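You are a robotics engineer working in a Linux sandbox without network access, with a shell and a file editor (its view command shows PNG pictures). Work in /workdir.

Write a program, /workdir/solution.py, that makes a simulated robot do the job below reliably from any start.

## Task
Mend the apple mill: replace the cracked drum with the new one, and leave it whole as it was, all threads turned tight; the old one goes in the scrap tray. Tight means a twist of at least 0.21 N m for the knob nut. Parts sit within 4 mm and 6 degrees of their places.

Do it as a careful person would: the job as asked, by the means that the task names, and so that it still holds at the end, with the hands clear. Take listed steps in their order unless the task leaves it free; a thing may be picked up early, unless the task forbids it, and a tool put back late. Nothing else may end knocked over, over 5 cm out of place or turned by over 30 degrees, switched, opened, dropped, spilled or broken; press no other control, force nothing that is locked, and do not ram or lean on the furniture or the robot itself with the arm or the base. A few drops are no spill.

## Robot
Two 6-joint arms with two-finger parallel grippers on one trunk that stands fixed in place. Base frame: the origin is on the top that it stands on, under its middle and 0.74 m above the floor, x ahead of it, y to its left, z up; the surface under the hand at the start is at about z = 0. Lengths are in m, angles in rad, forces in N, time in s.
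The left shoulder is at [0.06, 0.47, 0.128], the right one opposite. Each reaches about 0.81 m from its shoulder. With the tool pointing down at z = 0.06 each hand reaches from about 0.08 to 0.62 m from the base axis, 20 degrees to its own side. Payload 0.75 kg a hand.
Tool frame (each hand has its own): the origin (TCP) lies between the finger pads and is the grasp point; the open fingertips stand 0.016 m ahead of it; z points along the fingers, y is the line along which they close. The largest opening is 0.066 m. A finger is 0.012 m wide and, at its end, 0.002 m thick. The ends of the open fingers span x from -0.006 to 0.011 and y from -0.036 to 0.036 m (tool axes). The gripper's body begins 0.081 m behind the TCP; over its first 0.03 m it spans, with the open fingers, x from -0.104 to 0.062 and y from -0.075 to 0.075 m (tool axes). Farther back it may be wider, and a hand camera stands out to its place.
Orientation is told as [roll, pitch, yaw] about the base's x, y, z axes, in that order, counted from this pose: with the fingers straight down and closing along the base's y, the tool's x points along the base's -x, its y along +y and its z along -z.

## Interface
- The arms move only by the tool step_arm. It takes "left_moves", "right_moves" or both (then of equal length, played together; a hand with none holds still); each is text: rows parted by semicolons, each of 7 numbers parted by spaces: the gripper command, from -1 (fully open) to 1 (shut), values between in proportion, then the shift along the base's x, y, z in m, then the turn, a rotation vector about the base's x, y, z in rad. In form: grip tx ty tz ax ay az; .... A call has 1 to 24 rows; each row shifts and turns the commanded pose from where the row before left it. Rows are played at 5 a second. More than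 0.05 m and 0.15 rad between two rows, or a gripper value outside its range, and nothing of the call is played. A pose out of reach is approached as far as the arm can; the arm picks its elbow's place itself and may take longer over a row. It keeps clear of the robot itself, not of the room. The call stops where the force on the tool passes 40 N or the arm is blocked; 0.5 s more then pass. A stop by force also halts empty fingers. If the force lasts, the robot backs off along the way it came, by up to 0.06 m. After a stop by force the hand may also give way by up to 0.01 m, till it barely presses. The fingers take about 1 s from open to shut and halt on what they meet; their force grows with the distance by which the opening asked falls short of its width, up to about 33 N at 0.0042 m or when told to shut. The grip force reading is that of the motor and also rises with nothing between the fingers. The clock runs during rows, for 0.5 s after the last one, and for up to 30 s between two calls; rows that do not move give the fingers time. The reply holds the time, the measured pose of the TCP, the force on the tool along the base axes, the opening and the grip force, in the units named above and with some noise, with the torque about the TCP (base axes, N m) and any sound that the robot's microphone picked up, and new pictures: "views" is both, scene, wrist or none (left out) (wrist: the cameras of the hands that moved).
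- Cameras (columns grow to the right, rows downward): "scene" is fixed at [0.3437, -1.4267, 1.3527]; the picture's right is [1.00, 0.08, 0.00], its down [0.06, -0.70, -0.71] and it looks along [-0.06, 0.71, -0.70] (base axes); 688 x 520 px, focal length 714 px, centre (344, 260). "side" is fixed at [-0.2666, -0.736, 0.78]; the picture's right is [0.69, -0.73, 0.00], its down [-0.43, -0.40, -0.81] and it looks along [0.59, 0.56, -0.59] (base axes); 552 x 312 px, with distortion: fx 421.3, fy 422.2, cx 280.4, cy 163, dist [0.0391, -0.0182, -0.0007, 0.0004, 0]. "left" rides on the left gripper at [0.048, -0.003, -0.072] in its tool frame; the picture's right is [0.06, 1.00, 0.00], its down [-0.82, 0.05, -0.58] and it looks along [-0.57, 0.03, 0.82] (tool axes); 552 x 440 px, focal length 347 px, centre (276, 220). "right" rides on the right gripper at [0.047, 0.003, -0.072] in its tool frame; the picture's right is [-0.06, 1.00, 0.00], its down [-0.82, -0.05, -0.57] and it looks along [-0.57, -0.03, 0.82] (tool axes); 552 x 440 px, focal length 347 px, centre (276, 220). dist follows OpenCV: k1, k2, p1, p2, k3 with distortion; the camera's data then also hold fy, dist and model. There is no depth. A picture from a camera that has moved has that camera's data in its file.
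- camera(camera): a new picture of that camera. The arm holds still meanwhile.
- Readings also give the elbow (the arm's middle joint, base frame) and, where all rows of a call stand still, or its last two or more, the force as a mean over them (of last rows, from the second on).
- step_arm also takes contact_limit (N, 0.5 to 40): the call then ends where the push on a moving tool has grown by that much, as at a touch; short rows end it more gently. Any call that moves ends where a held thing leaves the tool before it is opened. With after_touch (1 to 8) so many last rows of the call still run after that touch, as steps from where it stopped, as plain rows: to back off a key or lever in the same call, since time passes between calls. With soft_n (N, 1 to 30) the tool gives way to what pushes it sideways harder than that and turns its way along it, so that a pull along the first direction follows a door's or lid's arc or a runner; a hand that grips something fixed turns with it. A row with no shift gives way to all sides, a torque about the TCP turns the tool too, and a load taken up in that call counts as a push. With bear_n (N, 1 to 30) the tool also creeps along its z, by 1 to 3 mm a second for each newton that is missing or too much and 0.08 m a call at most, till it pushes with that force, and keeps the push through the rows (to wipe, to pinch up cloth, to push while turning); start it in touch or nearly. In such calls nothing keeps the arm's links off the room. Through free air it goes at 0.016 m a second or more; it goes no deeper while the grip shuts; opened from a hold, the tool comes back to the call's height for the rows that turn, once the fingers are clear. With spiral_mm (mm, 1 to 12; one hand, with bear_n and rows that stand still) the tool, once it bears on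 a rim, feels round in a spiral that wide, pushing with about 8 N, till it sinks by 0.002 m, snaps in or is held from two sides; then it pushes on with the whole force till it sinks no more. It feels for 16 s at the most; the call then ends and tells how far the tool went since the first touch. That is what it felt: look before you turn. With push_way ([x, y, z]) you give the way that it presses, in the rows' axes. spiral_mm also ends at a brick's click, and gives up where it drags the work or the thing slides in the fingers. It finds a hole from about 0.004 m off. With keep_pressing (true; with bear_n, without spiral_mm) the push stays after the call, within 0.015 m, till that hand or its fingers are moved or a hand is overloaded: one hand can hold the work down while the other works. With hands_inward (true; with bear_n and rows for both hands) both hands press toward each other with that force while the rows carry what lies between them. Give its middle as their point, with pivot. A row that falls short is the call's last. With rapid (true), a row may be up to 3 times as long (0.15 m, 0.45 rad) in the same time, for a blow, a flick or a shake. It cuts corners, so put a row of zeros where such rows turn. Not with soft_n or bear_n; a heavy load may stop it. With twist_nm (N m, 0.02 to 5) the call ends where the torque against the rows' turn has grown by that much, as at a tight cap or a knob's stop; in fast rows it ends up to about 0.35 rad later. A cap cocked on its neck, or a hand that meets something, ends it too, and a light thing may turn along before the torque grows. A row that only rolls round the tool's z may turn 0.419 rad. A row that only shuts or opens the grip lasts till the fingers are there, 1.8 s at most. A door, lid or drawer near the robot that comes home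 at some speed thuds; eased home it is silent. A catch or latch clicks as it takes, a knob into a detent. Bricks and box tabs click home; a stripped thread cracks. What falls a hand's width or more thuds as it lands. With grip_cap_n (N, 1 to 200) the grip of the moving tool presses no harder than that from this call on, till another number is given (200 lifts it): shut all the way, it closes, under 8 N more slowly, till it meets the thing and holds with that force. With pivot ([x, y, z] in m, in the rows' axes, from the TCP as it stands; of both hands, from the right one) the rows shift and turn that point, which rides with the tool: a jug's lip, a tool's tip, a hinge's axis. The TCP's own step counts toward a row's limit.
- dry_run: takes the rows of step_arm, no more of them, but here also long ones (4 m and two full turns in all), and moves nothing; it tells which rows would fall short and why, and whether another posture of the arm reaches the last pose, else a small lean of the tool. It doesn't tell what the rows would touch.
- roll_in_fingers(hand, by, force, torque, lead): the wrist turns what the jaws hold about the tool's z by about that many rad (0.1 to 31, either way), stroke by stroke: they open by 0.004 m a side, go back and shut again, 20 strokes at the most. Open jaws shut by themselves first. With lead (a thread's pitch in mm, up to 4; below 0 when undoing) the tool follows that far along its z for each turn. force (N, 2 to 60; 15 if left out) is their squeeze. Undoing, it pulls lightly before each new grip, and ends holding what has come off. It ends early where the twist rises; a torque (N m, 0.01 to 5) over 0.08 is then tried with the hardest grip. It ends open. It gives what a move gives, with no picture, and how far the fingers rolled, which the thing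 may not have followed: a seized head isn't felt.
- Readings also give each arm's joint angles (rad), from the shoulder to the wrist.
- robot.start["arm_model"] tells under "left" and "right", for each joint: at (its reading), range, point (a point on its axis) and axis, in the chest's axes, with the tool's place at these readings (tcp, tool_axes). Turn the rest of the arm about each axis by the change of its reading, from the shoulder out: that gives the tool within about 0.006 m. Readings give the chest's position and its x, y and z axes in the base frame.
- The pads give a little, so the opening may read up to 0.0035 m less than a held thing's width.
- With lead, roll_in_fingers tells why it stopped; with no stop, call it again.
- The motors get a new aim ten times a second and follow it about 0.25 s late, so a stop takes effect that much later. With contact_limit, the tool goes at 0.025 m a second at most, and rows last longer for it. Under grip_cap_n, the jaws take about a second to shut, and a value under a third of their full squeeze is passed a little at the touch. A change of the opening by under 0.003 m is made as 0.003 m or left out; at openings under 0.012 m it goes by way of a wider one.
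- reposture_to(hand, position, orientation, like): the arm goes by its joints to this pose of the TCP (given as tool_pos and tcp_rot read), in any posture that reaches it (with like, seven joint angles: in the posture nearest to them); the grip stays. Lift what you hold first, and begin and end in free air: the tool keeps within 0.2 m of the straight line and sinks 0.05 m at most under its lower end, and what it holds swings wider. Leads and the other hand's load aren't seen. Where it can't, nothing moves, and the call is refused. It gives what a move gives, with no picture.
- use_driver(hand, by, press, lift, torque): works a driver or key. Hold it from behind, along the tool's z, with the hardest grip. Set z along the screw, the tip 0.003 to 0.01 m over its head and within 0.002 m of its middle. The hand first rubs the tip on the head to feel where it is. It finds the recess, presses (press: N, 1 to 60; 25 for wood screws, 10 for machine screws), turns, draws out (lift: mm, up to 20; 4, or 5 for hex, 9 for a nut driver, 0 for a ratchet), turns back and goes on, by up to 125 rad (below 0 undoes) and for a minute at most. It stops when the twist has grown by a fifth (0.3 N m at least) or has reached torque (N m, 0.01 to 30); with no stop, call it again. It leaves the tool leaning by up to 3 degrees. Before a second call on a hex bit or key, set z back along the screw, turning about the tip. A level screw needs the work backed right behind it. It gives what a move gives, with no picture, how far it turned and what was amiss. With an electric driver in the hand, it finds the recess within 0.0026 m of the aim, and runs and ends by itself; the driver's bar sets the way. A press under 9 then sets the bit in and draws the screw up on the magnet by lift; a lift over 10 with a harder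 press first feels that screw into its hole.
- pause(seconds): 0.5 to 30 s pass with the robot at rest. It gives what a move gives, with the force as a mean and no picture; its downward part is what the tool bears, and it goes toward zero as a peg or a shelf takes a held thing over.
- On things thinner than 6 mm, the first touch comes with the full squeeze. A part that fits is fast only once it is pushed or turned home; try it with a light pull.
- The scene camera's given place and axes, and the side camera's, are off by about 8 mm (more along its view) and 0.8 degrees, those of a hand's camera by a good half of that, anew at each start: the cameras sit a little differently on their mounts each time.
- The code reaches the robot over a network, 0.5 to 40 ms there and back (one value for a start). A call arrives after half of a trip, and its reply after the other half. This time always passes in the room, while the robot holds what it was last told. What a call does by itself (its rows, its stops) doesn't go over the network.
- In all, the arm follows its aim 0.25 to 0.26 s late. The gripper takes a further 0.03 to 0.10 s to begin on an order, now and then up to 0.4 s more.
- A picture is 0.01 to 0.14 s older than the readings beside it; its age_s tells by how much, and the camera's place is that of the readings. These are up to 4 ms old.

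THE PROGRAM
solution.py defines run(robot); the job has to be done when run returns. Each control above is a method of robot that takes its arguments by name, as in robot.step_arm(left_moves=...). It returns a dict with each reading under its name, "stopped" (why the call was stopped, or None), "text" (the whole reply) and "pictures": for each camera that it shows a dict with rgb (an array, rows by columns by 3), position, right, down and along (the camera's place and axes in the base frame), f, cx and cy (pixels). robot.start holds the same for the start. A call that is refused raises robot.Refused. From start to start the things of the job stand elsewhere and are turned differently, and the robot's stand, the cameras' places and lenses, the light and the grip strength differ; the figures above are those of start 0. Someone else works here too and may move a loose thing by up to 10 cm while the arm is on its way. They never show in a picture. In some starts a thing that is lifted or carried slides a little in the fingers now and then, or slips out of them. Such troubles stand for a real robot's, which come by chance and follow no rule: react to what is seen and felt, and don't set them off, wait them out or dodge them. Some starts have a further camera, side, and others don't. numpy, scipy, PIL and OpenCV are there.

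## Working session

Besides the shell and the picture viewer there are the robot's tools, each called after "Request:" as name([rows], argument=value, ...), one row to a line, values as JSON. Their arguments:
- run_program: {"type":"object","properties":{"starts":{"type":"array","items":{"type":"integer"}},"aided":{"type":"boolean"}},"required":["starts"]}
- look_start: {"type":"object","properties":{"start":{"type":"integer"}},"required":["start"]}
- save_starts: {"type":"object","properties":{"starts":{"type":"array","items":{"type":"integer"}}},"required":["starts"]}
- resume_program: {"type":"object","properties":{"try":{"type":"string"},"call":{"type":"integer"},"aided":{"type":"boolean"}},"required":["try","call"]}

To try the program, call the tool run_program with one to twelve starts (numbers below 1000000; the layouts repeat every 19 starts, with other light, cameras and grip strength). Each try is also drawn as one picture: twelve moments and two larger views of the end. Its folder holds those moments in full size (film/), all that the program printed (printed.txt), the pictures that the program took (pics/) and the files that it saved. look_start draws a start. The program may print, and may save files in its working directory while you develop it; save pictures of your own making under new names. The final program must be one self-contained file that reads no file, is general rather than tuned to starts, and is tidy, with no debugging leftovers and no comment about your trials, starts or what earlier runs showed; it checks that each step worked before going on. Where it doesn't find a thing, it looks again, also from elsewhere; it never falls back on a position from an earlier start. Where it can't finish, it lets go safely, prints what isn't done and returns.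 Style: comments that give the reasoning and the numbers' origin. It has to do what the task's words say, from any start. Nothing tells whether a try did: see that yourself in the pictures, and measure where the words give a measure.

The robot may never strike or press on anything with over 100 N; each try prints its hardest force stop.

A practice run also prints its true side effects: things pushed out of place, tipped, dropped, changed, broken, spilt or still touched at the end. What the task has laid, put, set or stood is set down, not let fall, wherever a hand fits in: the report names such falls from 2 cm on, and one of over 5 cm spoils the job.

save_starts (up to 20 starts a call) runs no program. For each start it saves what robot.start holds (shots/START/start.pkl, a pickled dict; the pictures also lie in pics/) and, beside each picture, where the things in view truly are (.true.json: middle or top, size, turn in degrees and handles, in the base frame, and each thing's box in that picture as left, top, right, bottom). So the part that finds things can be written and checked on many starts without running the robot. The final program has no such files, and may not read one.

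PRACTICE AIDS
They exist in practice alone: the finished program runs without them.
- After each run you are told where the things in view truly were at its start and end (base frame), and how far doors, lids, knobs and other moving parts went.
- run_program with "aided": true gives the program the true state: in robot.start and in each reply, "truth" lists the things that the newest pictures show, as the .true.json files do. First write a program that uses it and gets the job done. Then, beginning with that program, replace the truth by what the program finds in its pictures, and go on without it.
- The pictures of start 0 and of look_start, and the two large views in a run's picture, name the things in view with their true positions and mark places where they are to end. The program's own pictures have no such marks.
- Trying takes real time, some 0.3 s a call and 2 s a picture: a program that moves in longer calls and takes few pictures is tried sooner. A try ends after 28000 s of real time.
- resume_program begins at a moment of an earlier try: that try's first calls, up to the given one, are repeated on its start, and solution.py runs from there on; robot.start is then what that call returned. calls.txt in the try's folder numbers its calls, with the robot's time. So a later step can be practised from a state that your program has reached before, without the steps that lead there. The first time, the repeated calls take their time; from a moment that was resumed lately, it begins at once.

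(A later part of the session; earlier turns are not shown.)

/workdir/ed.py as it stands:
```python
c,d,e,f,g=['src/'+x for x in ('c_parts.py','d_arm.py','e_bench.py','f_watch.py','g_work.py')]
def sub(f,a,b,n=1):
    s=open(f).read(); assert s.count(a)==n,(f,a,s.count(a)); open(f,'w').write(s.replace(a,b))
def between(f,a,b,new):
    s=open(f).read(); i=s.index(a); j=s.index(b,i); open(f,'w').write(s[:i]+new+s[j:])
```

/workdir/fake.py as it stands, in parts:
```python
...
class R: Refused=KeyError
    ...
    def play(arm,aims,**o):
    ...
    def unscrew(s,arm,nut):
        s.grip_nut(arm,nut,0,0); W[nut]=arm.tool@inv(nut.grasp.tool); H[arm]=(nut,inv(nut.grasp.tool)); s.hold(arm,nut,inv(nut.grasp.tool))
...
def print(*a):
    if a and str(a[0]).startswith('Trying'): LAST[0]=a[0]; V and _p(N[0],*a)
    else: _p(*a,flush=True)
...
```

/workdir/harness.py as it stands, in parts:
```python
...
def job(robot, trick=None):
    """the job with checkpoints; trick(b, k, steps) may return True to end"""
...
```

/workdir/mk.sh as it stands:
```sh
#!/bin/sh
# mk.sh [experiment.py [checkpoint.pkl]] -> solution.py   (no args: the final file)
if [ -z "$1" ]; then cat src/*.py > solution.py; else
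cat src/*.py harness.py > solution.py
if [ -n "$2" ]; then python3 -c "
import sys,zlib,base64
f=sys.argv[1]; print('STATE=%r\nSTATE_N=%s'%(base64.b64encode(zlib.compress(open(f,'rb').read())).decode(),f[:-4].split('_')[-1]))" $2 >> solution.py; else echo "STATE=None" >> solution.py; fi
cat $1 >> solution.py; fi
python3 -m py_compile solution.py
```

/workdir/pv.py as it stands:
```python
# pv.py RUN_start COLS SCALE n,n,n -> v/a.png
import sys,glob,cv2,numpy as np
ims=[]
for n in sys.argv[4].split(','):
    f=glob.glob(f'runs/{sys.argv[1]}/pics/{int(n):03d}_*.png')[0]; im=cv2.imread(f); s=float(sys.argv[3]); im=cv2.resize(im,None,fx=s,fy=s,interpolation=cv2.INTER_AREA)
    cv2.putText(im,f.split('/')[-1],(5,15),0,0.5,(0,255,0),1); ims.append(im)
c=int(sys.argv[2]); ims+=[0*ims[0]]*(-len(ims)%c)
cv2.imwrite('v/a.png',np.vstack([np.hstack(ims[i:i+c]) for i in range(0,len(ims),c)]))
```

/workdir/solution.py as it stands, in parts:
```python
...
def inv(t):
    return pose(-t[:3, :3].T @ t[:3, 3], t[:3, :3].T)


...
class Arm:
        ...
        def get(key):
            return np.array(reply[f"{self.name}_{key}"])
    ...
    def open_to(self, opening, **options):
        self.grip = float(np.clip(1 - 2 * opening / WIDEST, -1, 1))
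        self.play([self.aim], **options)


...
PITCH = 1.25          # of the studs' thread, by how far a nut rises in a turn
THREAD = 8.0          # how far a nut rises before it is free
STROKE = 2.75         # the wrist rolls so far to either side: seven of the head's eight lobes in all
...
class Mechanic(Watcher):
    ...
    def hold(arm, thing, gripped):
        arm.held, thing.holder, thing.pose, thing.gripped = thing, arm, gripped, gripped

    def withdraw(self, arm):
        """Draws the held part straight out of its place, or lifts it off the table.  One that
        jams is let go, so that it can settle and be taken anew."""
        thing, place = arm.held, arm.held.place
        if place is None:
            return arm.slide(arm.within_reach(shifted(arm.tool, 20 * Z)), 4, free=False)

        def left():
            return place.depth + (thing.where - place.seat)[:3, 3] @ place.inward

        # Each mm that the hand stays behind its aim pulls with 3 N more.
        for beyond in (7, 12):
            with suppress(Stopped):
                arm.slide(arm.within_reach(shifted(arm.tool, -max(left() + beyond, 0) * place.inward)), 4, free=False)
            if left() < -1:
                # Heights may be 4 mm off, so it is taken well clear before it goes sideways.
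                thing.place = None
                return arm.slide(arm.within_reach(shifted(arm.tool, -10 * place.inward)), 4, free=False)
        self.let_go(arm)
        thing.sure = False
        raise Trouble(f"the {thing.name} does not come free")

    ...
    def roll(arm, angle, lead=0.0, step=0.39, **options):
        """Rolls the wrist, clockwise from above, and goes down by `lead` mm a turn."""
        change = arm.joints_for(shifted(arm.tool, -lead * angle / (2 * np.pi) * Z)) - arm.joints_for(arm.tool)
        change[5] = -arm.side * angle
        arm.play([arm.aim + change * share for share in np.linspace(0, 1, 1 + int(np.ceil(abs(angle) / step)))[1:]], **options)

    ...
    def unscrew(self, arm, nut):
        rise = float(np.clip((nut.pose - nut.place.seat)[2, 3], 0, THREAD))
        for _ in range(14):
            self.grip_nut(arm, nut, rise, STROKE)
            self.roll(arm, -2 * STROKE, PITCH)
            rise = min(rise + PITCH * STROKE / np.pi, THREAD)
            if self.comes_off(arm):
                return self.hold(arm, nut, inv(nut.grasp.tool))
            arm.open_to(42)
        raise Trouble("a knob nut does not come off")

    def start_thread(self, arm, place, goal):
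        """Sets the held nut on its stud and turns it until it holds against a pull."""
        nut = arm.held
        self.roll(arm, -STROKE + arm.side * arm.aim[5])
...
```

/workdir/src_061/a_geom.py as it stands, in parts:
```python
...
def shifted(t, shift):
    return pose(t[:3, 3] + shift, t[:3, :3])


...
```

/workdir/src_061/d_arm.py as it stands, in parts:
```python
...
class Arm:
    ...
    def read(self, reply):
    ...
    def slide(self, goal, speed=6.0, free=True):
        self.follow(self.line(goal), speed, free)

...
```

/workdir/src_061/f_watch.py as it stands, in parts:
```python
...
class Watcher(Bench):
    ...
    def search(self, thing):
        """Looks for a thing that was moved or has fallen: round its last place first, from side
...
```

View /workdir/v/a1.png

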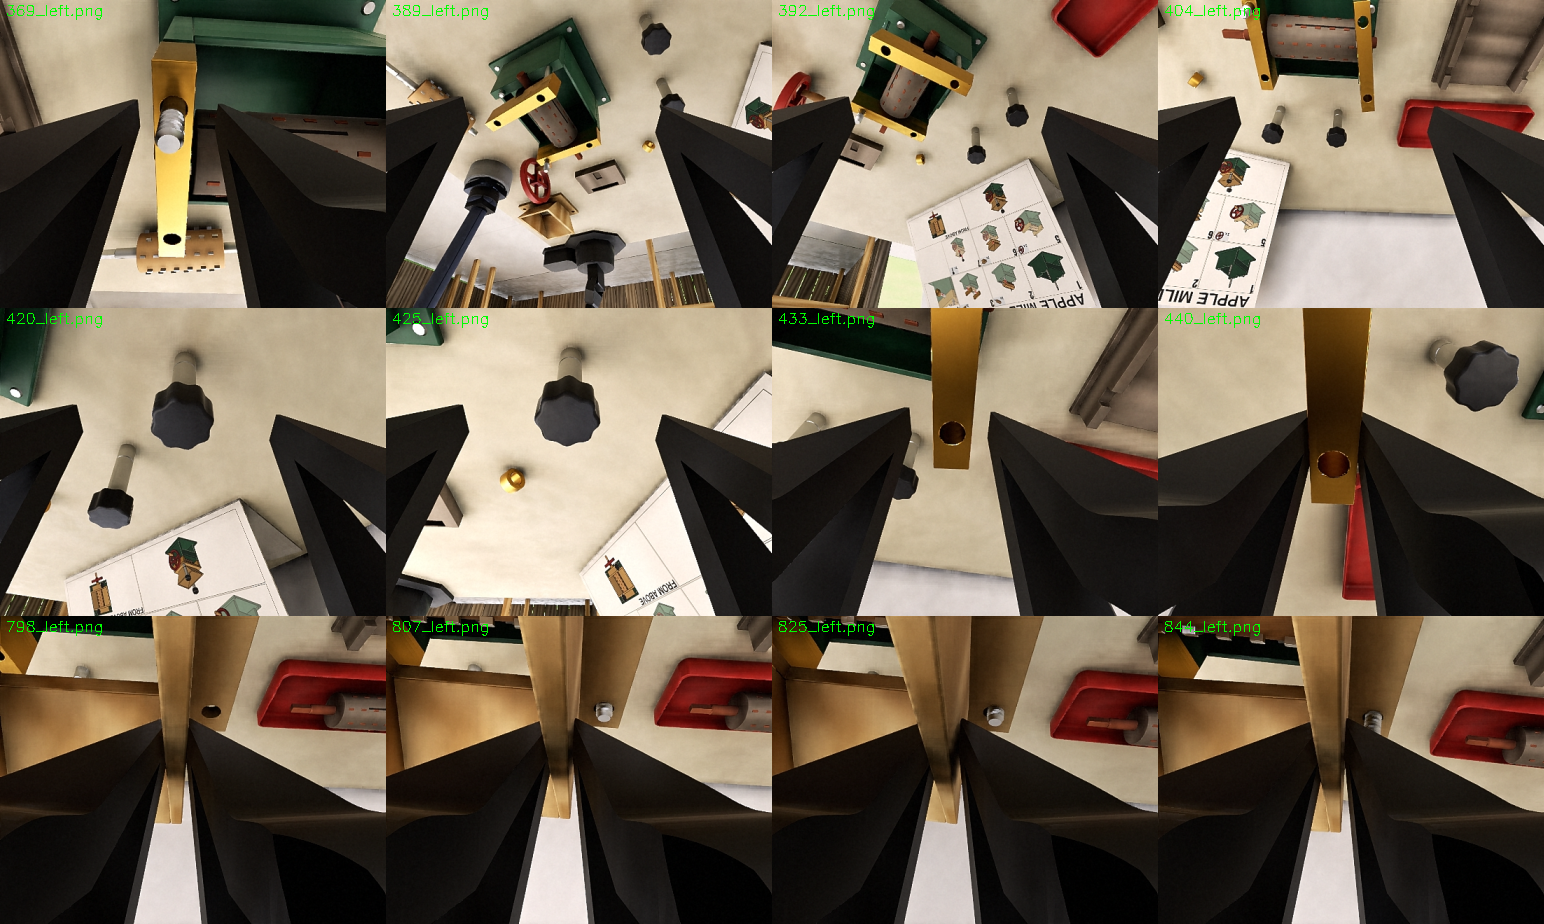

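```bash
cd /workdir && python3 pv.py 061_start95 4 0.7 081,155,166,170,178,199,225,278 && cp v/a.png v/a1.png; python3 - <<'EOF'
exec(open('ed.py').read())
between(g,'''    @staticmethod
    def comes_off(arm):''','''    def unscrew(''','''    @staticmethod
    def comes_off(arm):
        """A light pull, which a free nut follows; one in its thread gives 0.5 mm at most, and the hand goes back.
        A stretched arm may stick by its own friction, which reads as up to 9 N downward and 19 N in all,
        so the pull grows, by about 3 N for each mm of aim, until it is clearly more than that."""
        aim, start = arm.aim, arm.tool
        for lift in (6, 9, 12):
            arm.slide(shifted(start, lift * Z), 4, free=False)
            if (arm.tool - start)[2, 3] > 1.5:
                return True
            if arm.force[2] < -12 or np.linalg.norm(arm.force) > 22:
                break
        arm.play([aim])
        return False

''')
EOF
./mk.sh && python3 fake.py 5 1 0 0 2>&1 | tail -3 | cut -c1-200
```

```text
396  choose knob nut mill left e 0.0 0.0
405  choose knob nut mill left e 0.0 0.0
5 6 DONE n=423 [] 35s
```

View /workdir/v/a1.png

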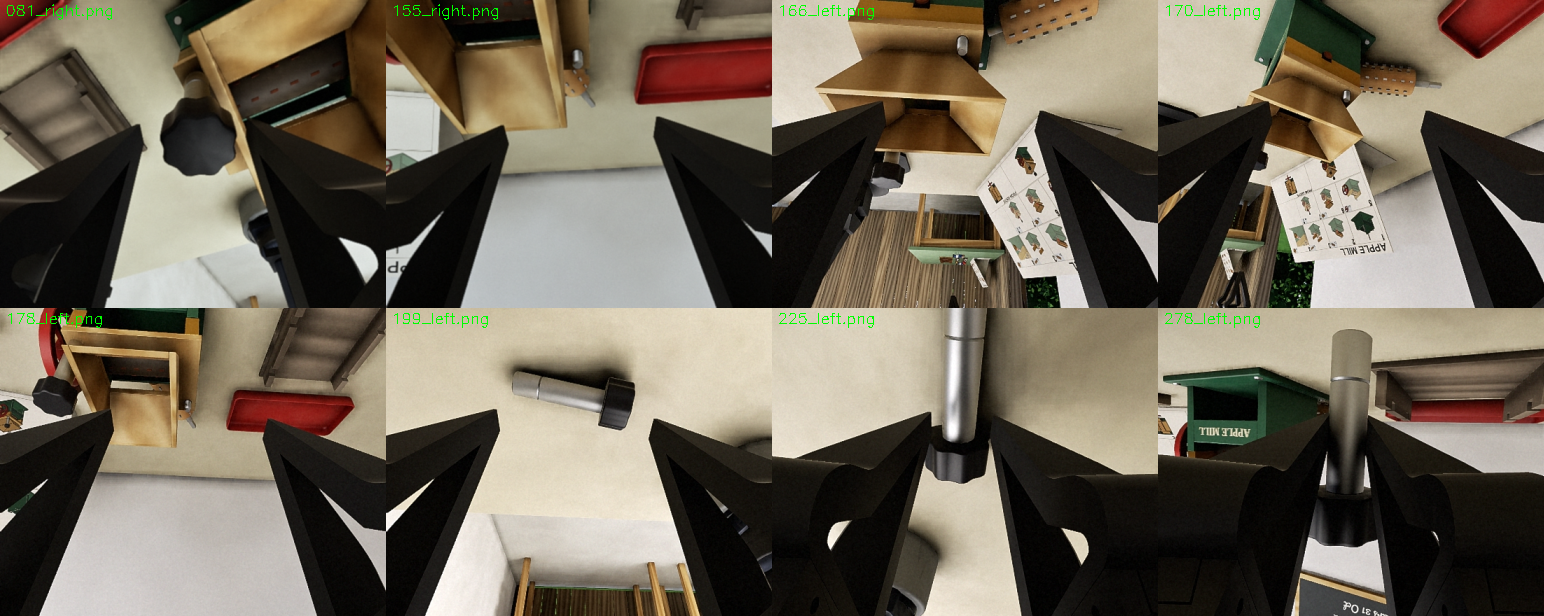

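```bash
cd /workdir && cp solution.py /tmp/next.py && python3 - <<'EOF'
L=[l.split() for l in open('runs/061_start95/calls.txt') if l[0].isdigit()]
t=0; out=[]
for n,s,_,k in (l[:4] for l in L[:160]):
    if int(n)>58: out.append('%s:%.1f%s'%(n,float(s)-t,'' if k=='step_arm' else 'R'))
    t=float(s)
print(' '.join(out))
EOF
```

```text
59:20.5 60:2.8 61:0.7R 62:0.7 63:1.7 64:1.5 65:0.7 66:3.7 67:0.9 68:1.3 69:1.3 70:1.3 71:1.1 72:3.6 73:0.9 74:0.7 75:1.3 76:3.5 77:1.3 78:1.2 79:1.4 80:3.5 81:0.9 82:0.7 83:0.9 84:3.6 85:0.9 86:3.5 87:0.9 88:0.7 89:0.9 90:3.5 91:1.0 92:3.5 93:0.9 94:0.7 95:0.9 96:3.5 97:1.4 98:0.9 99:3.5 100:0.9 101:0.7 102:0.9 103:3.5 104:1.3 105:1.4 106:1.4 107:3.5 108:0.9 109:0.8 110:1.0 111:3.5 112:0.9 113:3.5 114:0.9 115:0.7 116:1.0 117:3.5 118:1.3 119:0.9 120:3.7 121:0.7R 122:0.9 123:2.2 124:1.3 125:5.6 126:2.9 127:1.3 128:0.7R 129:0.7 130:3.6 131:5.3 132:0.7 133:1.3 134:0.8R 135:5.0 136:2.3 137:0.7R 138:0.8 139:3.0 140:2.1 141:0.7R 142:0.9 143:3.3 144:0.8R 145:0.7 146:9.8 147:1.3 148:0.7R 149:0.7 150:7.2 151:5.3 152:1.2 153:1.3 154:0.8R 155:4.8 156:1.3 157:0.7R 158:0.8 159:10.3 160:1.3
```

```bash
cd /workdir && cat > exp26.py <<'EOF'
import numpy as np
def show(tag,r):
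    nuts=[(t.get('centre'),t.get('tilt')) for t in r.get('truth') or [] if t['name']=='knob nut' and t['centre'][1]>-.08]
    print(tag,'t',r['t'],r['right_tool_pos'],r['right_tcp_rot'],'F',r['right_ft_force'],'open',r['right_opening'],nuts,r.get('stopped'))
def run(robot):
    show('start',robot.start)
    show('look',robot.step_arm(right_moves='1 0 0 0 0 0 0',views='both'))
    for k in range(5):
        show('roll%d'%(3*k+3),robot.step_arm(right_moves='; '.join(['1 0 0 0.000073 0 0 0.3667']*3),views='wrist'))
    show('wait',robot.step_arm(right_moves='1 0 0 0 0 0 0; 1 0 0 0 0 0 0',views='wrist'))
EOF
cp exp26.py solution.py
```

```text
(no output)
```

Request:
resume_program(try="061_start95", call=119, aided=true)

```text
start 95: the program ran to its end; ended at 257 s after 7 calls; force stops 0; side effects: mill nut is still touched; picture: runs/063_start95/film.png
truly, at the start (base frame, m): new drum middle [0.398, -0.022, 0.024], turned 26.0 degrees; spacer ring middle [0.255, -0.133, 0.089], turned 90.0 degrees; handwheel middle [0.255, -0.164, 0.09], turned 90.0 degrees; bearing cap middle [0.255, -0.002, 0.104], turned -90.0 degrees; bearing cap middle [0.255, -0.118, 0.104], turned -90.0 degrees; wooden hopper middle [0.255, -0.06, 0.146], turned -90.0 degrees; knob nut middle [0.291, -0.002, 0.166], turned -90.0 degrees; knob nut middle [0.219, -0.118, 0.166], turned -90.0 degrees; cracked drum middle [0.255, -0.077, 0.09], turned -90.0 degrees; scrap tray inside top [0.43, 0.2, 0.004], turned -90.0 degrees; drum stand middle [0.27, 0.19, 0.018], turned -90.0 degrees; slotted block middle [0.23, -0.322, 0.009], turned -90.0 degrees; scrap tray middle [0.43, 0.2, 0.013], turned -90.0 degrees; leaflet middle [0.498, -0.461, 0.133], turned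 -101.0 degrees
truly, at the end (base frame, m): new drum middle [0.398, -0.022, 0.024], turned 26.0 degrees; handwheel middle [0.255, -0.164, 0.09], turned 90.0 degrees; bearing cap middle [0.255, -0.002, 0.104], turned -90.0 degrees; bearing cap middle [0.255, -0.118, 0.104], turned -90.0 degrees; wooden hopper middle [0.255, -0.06, 0.146], turned -90.0 degrees; knob nut middle [0.278, -0.004, 0.172], turned 138.0 degrees; knob nut middle [0.219, -0.118, 0.166], turned -90.0 degrees; cracked drum middle [0.255, -0.077, 0.09], turned -90.0 degrees; scrap tray inside top [0.43, 0.2, 0.004], turned -90.0 degrees; drum stand middle [0.27, 0.19, 0.018], turned -90.0 degrees; scrap tray middle [0.43, 0.2, 0.013], turned -90.0 degrees; slotted block middle [0.23, -0.322, 0.009], turned -90.0 degrees
start t 249.6 [0.2896, 0.0031, 0.2042] [0.038, 0.001, -1.626] F [7.8, 19.1, 5.8] open 0.0316 [([0.291, -0.002, 0.174], 0)] None
look t 250.3 [0.2896, 0.0031, 0.2042] [0.038, 0.001, -1.626] F [7.8, 18.7, 3.8] open 0.0316 [([0.291, -0.002, 0.174], 0)] None
roll3 t 251.6 [0.2828, 0.0064, 0.2044] [0.017, 0.038, -0.553] F [-0.2, 5.8, -0.8] open 0.0293 [([0.291, -0.002, 0.174], 0)] None
roll6 t 252.7 [0.2901, 0.0003, 0.2157] [0.037, 0.056, 0.56] F [-6.8, -11.7, -5.6] open 0.0293 [([0.297, 0.001, 0.185], 4)] None
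roll9 t 253.6 [0.2899, -0.002, 0.2165] [0.054, 0.054, 1.171] F [-1.6, -3.8, -1.3] open 0.0293 [([0.292, 0.0, 0.186], 6)] None
roll12 t 254.6 [0.2875, -0.0035, 0.2149] [0.059, 0.054, 1.545] F [-2.7, -2.8, -0.8] open 0.0293 [([0.286, -0.001, 0.184], 6)] None
roll15 t 255.9 [0.2866, 0.0005, 0.202] [0.085, 0.035, 2.651] F [5.3, 13.0, 1.6] open 0.0293 [([0.278, -0.004, 0.172], 8)] None
wait t 256.8 [0.2866, 0.0004, 0.202] [0.084, 0.035, 2.651] F [5.4, 14.8, 2.2] open 0.0293 [([0.278, -0.004, 0.172], 8)] None
```

```bash
cd /workdir && cat > exp26.py <<'EOF'
import numpy as np
from scipy.spatial.transform import Rotation
def show(tag,r):
    nuts=[(t.get('centre'),t.get('tilt')) for t in r.get('truth') or [] if t['name']=='knob nut' and t['centre'][1]>-.08]
    print(tag,'t',r['t'],r['right_tool_pos'],r['right_tcp_rot'],'F',r['right_ft_force'],'open',r['right_opening'],'sq',r['right_finger_force'],nuts,r.get('stopped'))
def run(robot):
    show('start',robot.start); print([l for l in robot.start['text'].split('\n') if not l.startswith(('left','right','chest','truth'))])
    r=robot.step_arm(right_moves='1 0 0 0 0 0 0',views='both'); show('look',r)
    if r['right_tcp_rot'][2]<-1:
        z=Rotation.from_euler('xyz',r['right_tcp_rot']).as_matrix()[:,2]*0.3667
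        for k in range(5):
            show('roll%d'%(3*k+3),robot.step_arm(right_moves='; '.join(['1 0 0 0.000073 %f %f %f'%tuple(z)]*3),views='wrist'))
EOF
cp exp26.py solution.py
```

```text
(no output)
```

Request:
resume_program(try="061_start95", call=120, aided=true)

```text
start 95: the program ran to its end; ended at 258 s after 6 calls; force stops 0; side effects: none; picture: runs/064_start95/film.png
truly, at the start (base frame, m): new drum middle [0.398, -0.022, 0.024], turned 26.0 degrees; spacer ring middle [0.255, -0.133, 0.089], turned 90.0 degrees; handwheel middle [0.255, -0.164, 0.09], turned 90.0 degrees; bearing cap middle [0.255, -0.002, 0.104], turned -90.0 degrees; bearing cap middle [0.255, -0.118, 0.104], turned -90.0 degrees; wooden hopper middle [0.255, -0.06, 0.146], turned -90.0 degrees; knob nut middle [0.291, -0.002, 0.166], turned -90.0 degrees; knob nut middle [0.219, -0.118, 0.166], turned -90.0 degrees; cracked drum middle [0.255, -0.077, 0.09], turned -90.0 degrees; scrap tray inside top [0.43, 0.2, 0.004], turned -90.0 degrees; drum stand middle [0.27, 0.19, 0.018], turned -90.0 degrees; slotted block middle [0.23, -0.322, 0.009], turned -90.0 degrees; scrap tray middle [0.43, 0.2, 0.013], turned -90.0 degrees; leaflet middle [0.498, -0.461, 0.133], turned -101.0 degrees
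truly, at the end (base frame, m): new drum middle [0.398, -0.022, 0.024], turned 26.0 degrees; handwheel middle [0.255, -0.164, 0.09], turned 90.0 degrees; bearing cap middle [0.255, -0.002, 0.104], turned -90.0 degrees; bearing cap middle [0.255, -0.118, 0.104], turned -90.0 degrees; wooden hopper middle [0.255, -0.06, 0.146], turned -90.0 degrees; knob nut middle [0.087, 0.177, 0.012], turned -9.0 degrees; knob nut middle [0.219, -0.118, 0.166], turned -90.0 degrees; cracked drum middle [0.255, -0.077, 0.09], turned -90.0 degrees; scrap tray inside top [0.43, 0.2, 0.004], turned -90.0 degrees; drum stand middle [0.27, 0.191, 0.018], turned -90.0 degrees; scrap tray middle [0.43, 0.2, 0.013], turned -90.0 degrees; slotted block middle [0.23, -0.322, 0.009], turned -90.0 degrees
start t 253.3 [0.2896, 0.0024, 0.2088] [0.023, 0.031, -2.411] F [0.5, 1.0, -0.6] open 0.0 sq 23.1 [([0.238, 0.035, 0.101], 127)] stopped in row 15 (right hand): the held thing left the tool; the commanded pose is now the measured one
['t: 253.3', 'stopped in row 15 (right hand): the held thing left the tool; the commanded pose is now the measured one']
look t 254.0 [0.2897, 0.0014, 0.2116] [0.023, 0.031, -2.409] F [-6.0, -14.1, -7.2] open 0.0 sq 23.3 [([0.091, 0.161, 0.015], 80)] None
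roll3 t 254.9 [0.2895, 0.0033, 0.2086] [0.028, 0.026, -2.103] F [0.5, 1.2, -0.1] open 0.0 sq 23.5 [([0.087, 0.177, 0.012], 83)] None
roll6 t 255.6 [0.2891, 0.0029, 0.2086] [0.028, 0.023, -2.102] F [-3.9, -6.4, -3.8] open 0.0 sq 23.8 [([0.087, 0.177, 0.012], 83)] None
roll9 t 256.3 [0.2889, 0.0028, 0.2089] [0.028, 0.023, -2.102] F [-2.9, -7.0, -4.2] open 0.0 sq 23.7 [([0.087, 0.177, 0.012], 83)] None
roll12 t 257.0 [0.2874, 0.0035, 0.2077] [0.028, 0.021, -2.1] F [5.4, 9.3, 3.8] open 0.0 sq 23.3 [([0.087, 0.177, 0.012], 83)] None
roll15 t 257.9 [0.2862, 0.004, 0.2033] [0.028, 0.016, -2.096] F [1.7, 5.9, 1.5] open 0.0 sq 23.1 [([0.087, 0.177, 0.012], 83)] None
```

Request:
resume_program(try="061_start95", call=119, aided=true)

```text
start 95: the program ran to its end; ended at 256 s after 6 calls; force stops 0; side effects: mill nut is still touched; picture: runs/065_start95/film.png
truly, at the start (base frame, m): new drum middle [0.398, -0.022, 0.024], turned 26.0 degrees; spacer ring middle [0.255, -0.133, 0.089], turned 90.0 degrees; handwheel middle [0.255, -0.164, 0.09], turned 90.0 degrees; bearing cap middle [0.255, -0.002, 0.104], turned -90.0 degrees; bearing cap middle [0.255, -0.118, 0.104], turned -90.0 degrees; wooden hopper middle [0.255, -0.06, 0.146], turned -90.0 degrees; knob nut middle [0.291, -0.002, 0.166], turned -90.0 degrees; knob nut middle [0.219, -0.118, 0.166], turned -90.0 degrees; cracked drum middle [0.255, -0.077, 0.09], turned -90.0 degrees; scrap tray inside top [0.43, 0.2, 0.004], turned -90.0 degrees; drum stand middle [0.27, 0.19, 0.018], turned -90.0 degrees; slotted block middle [0.23, -0.322, 0.009], turned -90.0 degrees; scrap tray middle [0.43, 0.2, 0.013], turned -90.0 degrees; leaflet middle [0.498, -0.461, 0.133],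 turned -101.0 degrees
truly, at the end (base frame, m): new drum middle [0.398, -0.022, 0.024], turned 26.0 degrees; handwheel middle [0.255, -0.164, 0.09], turned 90.0 degrees; bearing cap middle [0.255, -0.002, 0.104], turned -90.0 degrees; bearing cap middle [0.255, -0.118, 0.104], turned -90.0 degrees; wooden hopper middle [0.255, -0.06, 0.146], turned -90.0 degrees; knob nut middle [0.292, -0.001, 0.181], turned -136.0 degrees; knob nut middle [0.219, -0.118, 0.166], turned -90.0 degrees; cracked drum middle [0.255, -0.077, 0.09], turned -90.0 degrees; scrap tray inside top [0.43, 0.2, 0.004], turned -90.0 degrees; drum stand middle [0.27, 0.19, 0.018], turned -90.0 degrees; scrap tray middle [0.43, 0.2, 0.013], turned -90.0 degrees; slotted block middle [0.23, -0.322, 0.009], turned -90.0 degrees
start t 249.6 [0.2896, 0.0031, 0.2042] [0.038, 0.001, -1.626] F [7.8, 19.1, 5.8] open 0.0316 sq 31.3 [([0.291, -0.002, 0.174], 0)] None
['t: 249.6']
look t 250.3 [0.2896, 0.0031, 0.2042] [0.038, 0.001, -1.626] F [7.8, 18.7, 3.8] open 0.0316 sq 31.5 [([0.291, -0.002, 0.174], 0)] None
roll3 t 251.5 [0.292, -0.0008, 0.212] [0.009, -0.003, -0.541] F [-5.3, -11.8, -7.6] open 0.0316 sq 31.2 [([0.289, -0.003, 0.18], 1)] None
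roll6 t 252.6 [0.2885, 0.001, 0.2157] [-0.014, 0.021, 0.566] F [-6.6, -11.3, -5.6] open 0.0316 sq 30.9 [([0.285, -0.006, 0.184], 3)] None
roll9 t 253.7 [0.2853, 0.0041, 0.212] [-0.012, 0.056, 1.669] F [3.8, 11.3, 6.3] open 0.0316 sq 31.3 [([0.286, -0.006, 0.18], 4)] None
roll12 t 254.8 [0.2885, 0.0034, 0.2122] [0.026, 0.068, 2.763] F [5.3, 15.7, 8.5] open 0.0316 sq 31.3 [([0.292, -0.005, 0.181], 7)] None
roll15 t 256.0 [0.2878, 0.0036, 0.2122] [0.054, 0.042, -2.412] F [6.5, 15.7, 8.4] open 0.0316 sq 31.3 [([0.292, -0.001, 0.181], 7)] None
```

```bash
cd /workdir && python3 - <<'EOF'
exec(open('ed.py').read())
sub(g,'''            self.roll(arm, -2 * STROKE, PITCH)
            rise = min(rise + PITCH * STROKE / np.pi, THREAD)
            if self.comes_off(arm):
                return self.hold(arm, nut, inv(nut.grasp.tool))
            arm.open_to(42)
''','''            rise = min(rise + PITCH * STROKE / np.pi, THREAD)
            # A free nut that is turned on wobbles on its stud and tilts in the fingers, so the last stroke goes in thirds.
            pieces = 3 if rise == THREAD else 1
            for _ in range(pieces):
                self.roll(arm, -2 * STROKE / pieces, PITCH)
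                if self.comes_off(arm):
                    return self.hold(arm, nut, inv(nut.grasp.tool))
            arm.open_to(42)
''')
EOF
cat > exp27.py <<'EOF'
def run(robot): job(robot,lambda b,k,steps:k>=2)
EOF
./mk.sh exp27.py
```

```text
(no output)
```

Request:
run_program(starts=[94,95,90,86], aided=true)

```text
start 94: the program ran to its end; ended at 444 s after 234 calls; force stops 0; side effects: none; picture: runs/066_start94/film.png
truly, at the start (base frame, m): new drum middle [0.156, 0.221, 0.029], turned 31.0 degrees; spacer ring middle [0.255, -0.133, 0.089], turned 90.0 degrees; handwheel middle [0.255, -0.164, 0.09], turned 90.0 degrees; bearing cap middle [0.255, -0.002, 0.104], turned -90.0 degrees; bearing cap middle [0.255, -0.118, 0.104], turned -90.0 degrees; wooden hopper middle [0.255, -0.06, 0.146], turned -90.0 degrees; knob nut middle [0.291, -0.002, 0.166], turned -90.0 degrees; knob nut middle [0.219, -0.118, 0.166], turned -90.0 degrees; cracked drum middle [0.255, -0.077, 0.09], turned -90.0 degrees; scrap tray inside top [0.43, 0.2, 0.004], turned -90.0 degrees; drum stand middle [0.238, 0.224, 0.018], turned -75.0 degrees; scrap tray middle [0.43, 0.2, 0.013], turned -90.0 degrees; slotted block middle [0.23, -0.322, 0.009], turned -90.0 degrees
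truly, at the end (base frame, m): new drum middle [0.156, 0.221, 0.029], turned 31.0 degrees; handwheel middle [0.255, -0.164, 0.09], turned 90.0 degrees; bearing cap middle [0.255, -0.002, 0.104], turned -90.0 degrees; bearing cap middle [0.255, -0.118, 0.104], turned -90.0 degrees; wooden hopper middle [0.255, -0.06, 0.146], turned -90.0 degrees; knob nut middle [0.084, -0.104, 0.04], turned -45.0 degrees; knob nut middle [0.114, -0.209, 0.04], turned -45.0 degrees; cracked drum middle [0.255, -0.077, 0.09], turned -90.0 degrees; scrap tray inside top [0.43, 0.2, 0.004], turned -90.0 degrees; slotted block middle [0.23, -0.322, 0.009], turned -90.0 degrees; leaflet middle [0.596, -0.434, 0.133], turned -82.0 degrees; drum stand middle [0.238, 0.224, 0.018], turned -75.0 degrees
234 DONE t 444.5 cpu 60

start 95: the program ran to its end; ended at 429 s after 223 calls; force stops 0; side effects: none; picture: runs/066_start95/film.png
truly, at the start (base frame, m): new drum middle [0.398, -0.022, 0.024], turned 26.0 degrees; spacer ring middle [0.255, -0.133, 0.089], turned 90.0 degrees; handwheel middle [0.255, -0.164, 0.09], turned 90.0 degrees; bearing cap middle [0.255, -0.002, 0.104], turned -90.0 degrees; bearing cap middle [0.255, -0.118, 0.104], turned -90.0 degrees; wooden hopper middle [0.255, -0.06, 0.146], turned -90.0 degrees; knob nut middle [0.291, -0.002, 0.166], turned -90.0 degrees; knob nut middle [0.219, -0.118, 0.166], turned -90.0 degrees; cracked drum middle [0.255, -0.077, 0.09], turned -90.0 degrees; scrap tray inside top [0.43, 0.2, 0.004], turned -90.0 degrees; drum stand middle [0.27, 0.19, 0.018], turned -90.0 degrees; slotted block middle [0.23, -0.322, 0.009], turned -90.0 degrees; scrap tray middle [0.43, 0.2, 0.013], turned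 -90.0 degrees; leaflet middle [0.498, -0.461, 0.133], turned -101.0 degrees
truly, at the end (base frame, m): new drum middle [0.398, -0.022, 0.024], turned 26.0 degrees; handwheel middle [0.255, -0.164, 0.09], turned 90.0 degrees; bearing cap middle [0.255, -0.002, 0.104], turned -90.0 degrees; bearing cap middle [0.255, -0.118, 0.104], turned -90.0 degrees; wooden hopper middle [0.255, -0.06, 0.146], turned -90.0 degrees; knob nut middle [0.088, -0.103, 0.04], turned -45.0 degrees; knob nut middle [0.116, -0.209, 0.04], turned -90.0 degrees; cracked drum middle [0.255, -0.077, 0.09], turned -90.0 degrees; scrap tray inside top [0.43, 0.2, 0.004], turned -90.0 degrees; leaflet middle [0.498, -0.461, 0.133], turned -101.0 degrees; slotted block middle [0.23, -0.322, 0.009], turned -90.0 degrees
223 DONE t 429.1 cpu 66

start 90: the program ran to its end; ended at 458 s after 234 calls; force stops 0; side effects: none; picture: runs/066_start90/film.png
truly, at the start (base frame, m): new drum middle [0.073, 0.249, 0.03], turned 14.0 degrees; handwheel middle [0.155, -0.114, 0.09], turned 90.0 degrees; bearing cap middle [0.155, 0.048, 0.104], turned -90.0 degrees; bearing cap middle [0.155, -0.068, 0.104], turned -90.0 degrees; wooden hopper middle [0.155, -0.01, 0.146], turned -90.0 degrees; knob nut middle [0.191, 0.048, 0.166], turned -90.0 degrees; knob nut middle [0.119, -0.068, 0.166], turned -90.0 degrees; cracked drum middle [0.155, -0.027, 0.09], turned -90.0 degrees; scrap tray inside top [0.33, 0.25, 0.004], turned -90.0 degrees; leaflet middle [0.5, -0.414, 0.133], turned -78.0 degrees; scrap tray middle [0.33, 0.25, 0.013], turned -90.0 degrees; drum stand middle [0.131, 0.254, 0.018], turned -71.0 degrees; slotted block middle [0.13, -0.272, 0.009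], turned -90.0 degrees
truly, at the end (base frame, m): new drum middle [0.073, 0.249, 0.03], turned 14.0 degrees; handwheel middle [0.155, -0.114, 0.09], turned 90.0 degrees; bearing cap middle [0.155, 0.048, 0.104], turned -90.0 degrees; bearing cap middle [0.155, -0.068, 0.104], turned -90.0 degrees; wooden hopper middle [0.155, -0.01, 0.146], turned -90.0 degrees; knob nut middle [0.319, 0.042, 0.04], turned -90.0 degrees; knob nut middle [0.303, -0.151, 0.04], turned -90.0 degrees; cracked drum middle [0.155, -0.027, 0.09], turned -90.0 degrees; scrap tray inside top [0.33, 0.25, 0.004], turned -90.0 degrees; leaflet middle [0.5, -0.414, 0.133], turned -78.0 degrees; scrap tray middle [0.33, 0.25, 0.013], turned -90.0 degrees; slotted block middle [0.13, -0.272, 0.009], turned -90.0 degrees; drum stand middle [0.131, 0.254, 0.018], turned -71.0 degrees
234 DONE t 457.9 cpu 61

start 86: the program ran to its end; ended at 442 s after 233 calls; force stops 0; side effects: none; picture: runs/066_start86/film.png
truly, at the start (base frame, m): new drum middle [0.064, 0.208, 0.024], turned 98.0 degrees; spacer ring middle [0.255, 0.068, 0.089], turned 90.0 degrees; handwheel middle [0.255, 0.036, 0.09], turned 90.0 degrees; bearing cap middle [0.255, 0.198, 0.104], turned -90.0 degrees; bearing cap middle [0.255, 0.082, 0.104], turned -90.0 degrees; wooden hopper middle [0.255, 0.14, 0.146], turned -90.0 degrees; knob nut middle [0.291, 0.198, 0.166], turned -90.0 degrees; knob nut middle [0.219, 0.082, 0.166], turned -90.0 degrees; cracked drum middle [0.255, 0.123, 0.09], turned -90.0 degrees; scrap tray inside top [0.43, 0.4, 0.004], turned -90.0 degrees; drum stand middle [0.27, 0.39, 0.018], turned -90.0 degrees; scrap tray middle [0.43, 0.4, 0.013], turned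 -90.0 degrees
truly, at the end (base frame, m): new drum middle [0.064, 0.208, 0.024], turned 98.0 degrees; spacer ring middle [0.255, 0.068, 0.089], turned 90.0 degrees; handwheel middle [0.255, 0.036, 0.09], turned 90.0 degrees; bearing cap middle [0.255, 0.198, 0.104], turned -90.0 degrees; bearing cap middle [0.255, 0.082, 0.104], turned -90.0 degrees; wooden hopper middle [0.255, 0.14, 0.146], turned -90.0 degrees; knob nut middle [0.417, 0.058, 0.04], turned -89.0 degrees; knob nut middle [0.419, 0.163, 0.04], turned -135.0 degrees; cracked drum middle [0.255, 0.123, 0.09], turned -90.0 degrees; scrap tray inside top [0.43, 0.4, 0.004], turned -90.0 degrees; drum stand middle [0.27, 0.39, 0.018], turned -90.0 degrees; scrap tray middle [0.43, 0.4, 0.013], turned -90.0 degrees
233 DONE t 441.6 cpu 59
```

```bash
cd /workdir && ./mk.sh && python3 - <<'EOF'
import re,numpy as np
for s in (94,95,90,86):
    L=open(f'runs/066_start{s}/log.txt').read().split('\n'); out=[]; k=0; big=0
    for l in L:
        if 'STEP' in l: print(' '.join(out)); out=[f's{s}']
        if m:=re.search(r'roll (-[\d.]+) .* z ([\d.]+)',l): out.append('| r%.1f z%.0f'%(-float(m[1]),float(m[2])-198)); k=0
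        elif (m:=re.search(r'push miss \[(.*?)\] F \[(.*?)\]',l)) and k<3:
            F=np.array(m[2].split(),float); lift=(6,9,12)[k]+float(m[1].split()[2]); k+=1; big=max(big,np.linalg.norm(F))
            out.append('%.1f/%.0f/%.0f'%(lift,F[2],np.linalg.norm(F)))
            if lift>1.5: k=9
        elif 'held knob' in l and k==9: out.append(l.split('nut')[1][:75]); k=10
    print('largest |F|',round(big))
EOF
```

```text
s94 | r5.5 z1 0.0/-5/17 0.2/-25/30 | r5.5 z4 -0.1/-6/15 0.2/-26/31 | r5.5 z5 -0.1/-4/17 -0.1/-8/19 0.1/-25/32 | r5.5 z4 0.0/-4/15 0.0/-8/19 0.1/-4/8 | r5.5 z6 -0.1/-6/17 0.0/1/3 0.1/-24/27 | r5.5 z6 -0.1/-6/17 0.0/-13/23 | r5.5 z13 1.7/-5/17  ok 0.73/83 0.73  d [-1.5 0.5 5.6 -0.4 -0.7 10.2] err [-0.5 0.6 1.0] y-55.0
s94 | r5.5 z2 0.0/-25/25 | r5.5 z3 0.1/-12/12 0.2/-30/30 | r5.5 z4 0.1/-20/20 | r5.5 z5 0.1/-23/23 | r5.5 z5 0.1/-17/18 | r5.5 z8 0.1/-22/22 | r5.5 z6 5.4/-5/8  ok 0.76/90 0.73  d [-0.3 -0.1 0.4 0.4 0.8 18.5] err [-0.3 -0.4 -0.5] y-63.
largest |F| 32

s95 | r5.5 z1 0.0/-5/16 0.1/-10/20 0.2/-6/15 | r5.5 z0 0.0/-4/17 0.1/-7/20 0.2/-23/27 | r5.5 z2 0.0/-4/17 0.0/-6/21 0.2/-14/14 | r5.5 z4 0.0/-4/16 0.0/-6/19 0.1/-11/22 | r5.5 z5 -0.1/-6/18 0.0/-7/20 0.2/-28/35 | r5.5 z6 0.0/-6/18 0.0/-7/20 0.2/-27/35 | r5.5 z9 4.7/-7/18  ok 0.72/90 0.71  d [0.0 0.3 0.6 -0.0 1.2 19.9] err [-1.8 -0.1 0.0] y-66.0 
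s95 | r5.5 z1 0.1/-13/14 | r5.5 z-0 0.0/-14/15 | r5.5 z4 0.1/-25/25 | r5.5 z6 0.1/-17/17 | r5.5 z7 0.1/-25/25 | r5.5 z7 0.1/-18/19 | r5.5 z6 2.9/-4/6  ok 0.72/89 0.72  d [0.2 0.2 0.9 -0.2 0.6 -21.8] err [-0.5 -0.1 -0.8] y-68.
largest |F| 35

s90 | r5.5 z1 0.1/-24/25 | r5.5 z1 0.1/-10/12 0.3/-19/20 | r5.5 z2 0.1/-11/14 0.3/-28/28 | r5.5 z3 0.1/-11/14 0.4/-20/20 | r5.5 z6 0.1/-17/18 | r5.5 z8 0.2/-23/24 | r5.5 z6 6.1/-5/11  ok 0.75/93 0.71  d [0.8 -0.4 0.5 0.5 0.7 21.7] err [0.3 -0.5 0.3] y-111.0 
s90 | r5.5 z1 0.2/-10/13 0.2/-28/28 | r5.5 z3 0.1/-20/20 | r5.5 z2 0.2/-12/14 | r5.5 z6 0.1/-26/26 | r5.5 z5 0.1/-11/12 0.2/-26/26 | r5.5 z6 0.1/-12/14 | r1.8 z9 0.1/-21/21 | r1.8 z9 0.1/-22/22 | r1.8 z10 6.4/-4/4  ok 0.72/84 0.72  d [1.3 -0.1 2.6 0.1 0.6 1.5] err [-1.4 1.1 -0.6] y-91.0 t
largest |F| 28

s86 | r5.5 z-1 0.3/-22/22 | r5.5 z3 0.1/-25/25 | r5.5 z5 0.2/-22/22 | r5.5 z4 0.2/-28/28 | r5.5 z7 0.4/-22/23 | r5.5 z5 0.3/-21/21 | r1.8 z8 0.1/-21/21 | r1.8 z8 0.3/-24/24 | r1.8 z9 5.7/-5/5  ok 0.75/94 0.73  d [0.0 0.1 1.6 -0.0 0.3 1.0] err [1.3 -0.0 1.1] y-90.0 t1
s86 | r5.5 z0 0.1/-10/15 0.2/-14/17 | r5.5 z3 0.2/-21/21 | r5.5 z1 0.1/-14/16 | r5.5 z-0 0.1/-15/17 | r5.5 z8 0.1/-14/15 | r5.5 z6 0.1/-13/15 | r5.5 z12 8.7/-5/5  ok 0.75/98 0.74  d [0.4 0.1 1.7 -0.1 -0.0 -22.4] err [0.5 0.4 0.7] y-113.0
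largest |F| 28
```

```bash
cd /workdir && python3 - <<'EOF'
exec(open('ed.py').read())
sub(g,'''        for lift in (6, 9, 12):
            arm.slide(shifted(start, lift * Z), 4, free=False)
            if (arm.tool - start)[2, 3] > 1.5:
                return True
            if arm.force[2] < -12 or np.linalg.norm(arm.force) > 22:
                break
''','''        with suppress(Stopped):
            for lift in (6, 8, 10, 12):
                arm.slide(shifted(start, lift * Z), 4, free=False)
                if (arm.tool - start)[2, 3] > 1.5:
                    return True
                if arm.force[2] < -12 or np.linalg.norm(arm.force) > 22:
                    break
''')
sub(g,'''so the last stroke goes in thirds.''','''so strokes past the thread's end go in thirds.''')
EOF
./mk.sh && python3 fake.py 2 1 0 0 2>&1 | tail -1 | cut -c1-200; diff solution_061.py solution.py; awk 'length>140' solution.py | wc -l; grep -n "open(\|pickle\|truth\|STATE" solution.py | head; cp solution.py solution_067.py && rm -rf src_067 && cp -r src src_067
```

```text
2 3 DONE n=421 [] 35s
2126,2131c2126,2136
<         """A light pull: 6 mm of aim are about 20 N.  A free nut follows by half of that at least, the
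<         rest being the arm's friction; one in its thread hardly gives, and the hand goes back."""
<         aim, height = arm.aim, arm.tool[2, 3]
<         arm.slide(shifted(arm.tool, 6 * Z), 4, free=False)
<         if arm.tool[2, 3] - height > 1.5:
<             return True
---
>         """A light pull, which a free nut follows; one in its thread gives 0.5 mm at most, and the hand goes back.
>         A stretched arm may stick by its own friction, which reads as up to 9 N downward and 19 N in all,
>         so the pull grows, by about 3 N for each mm of aim, until it is clearly more than that."""
>         aim, start = arm.aim, arm.tool
>         with suppress(Stopped):
>             for lift in (6, 8, 10, 12):
>                 arm.slide(shifted(start, lift * Z), 4, free=False)
>                 if (arm.tool - start)[2, 3] > 1.5:
>                     return True
>                 if arm.force[2] < -12 or np.linalg.norm(arm.force) > 22:
>                     break
2139d2143
<             self.roll(arm, -2 * STROKE, PITCH)
2141,2142c2145,2150
<             if self.comes_off(arm):
<                 return self.hold(arm, nut, inv(nut.grasp.tool))
---
>             # A free nut that is turned on wobbles on its stud and tilts in the fingers, so strokes past the thread's end go in thirds.
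>             pieces = 3 if rise == THREAD else 1
>             for _ in range(pieces):
>                 self.roll(arm, -2 * STROKE / pieces, PITCH)
>                 if self.comes_off(arm):
>                     return self.hold(arm, nut, inv(nut.grasp.tool))
3
```

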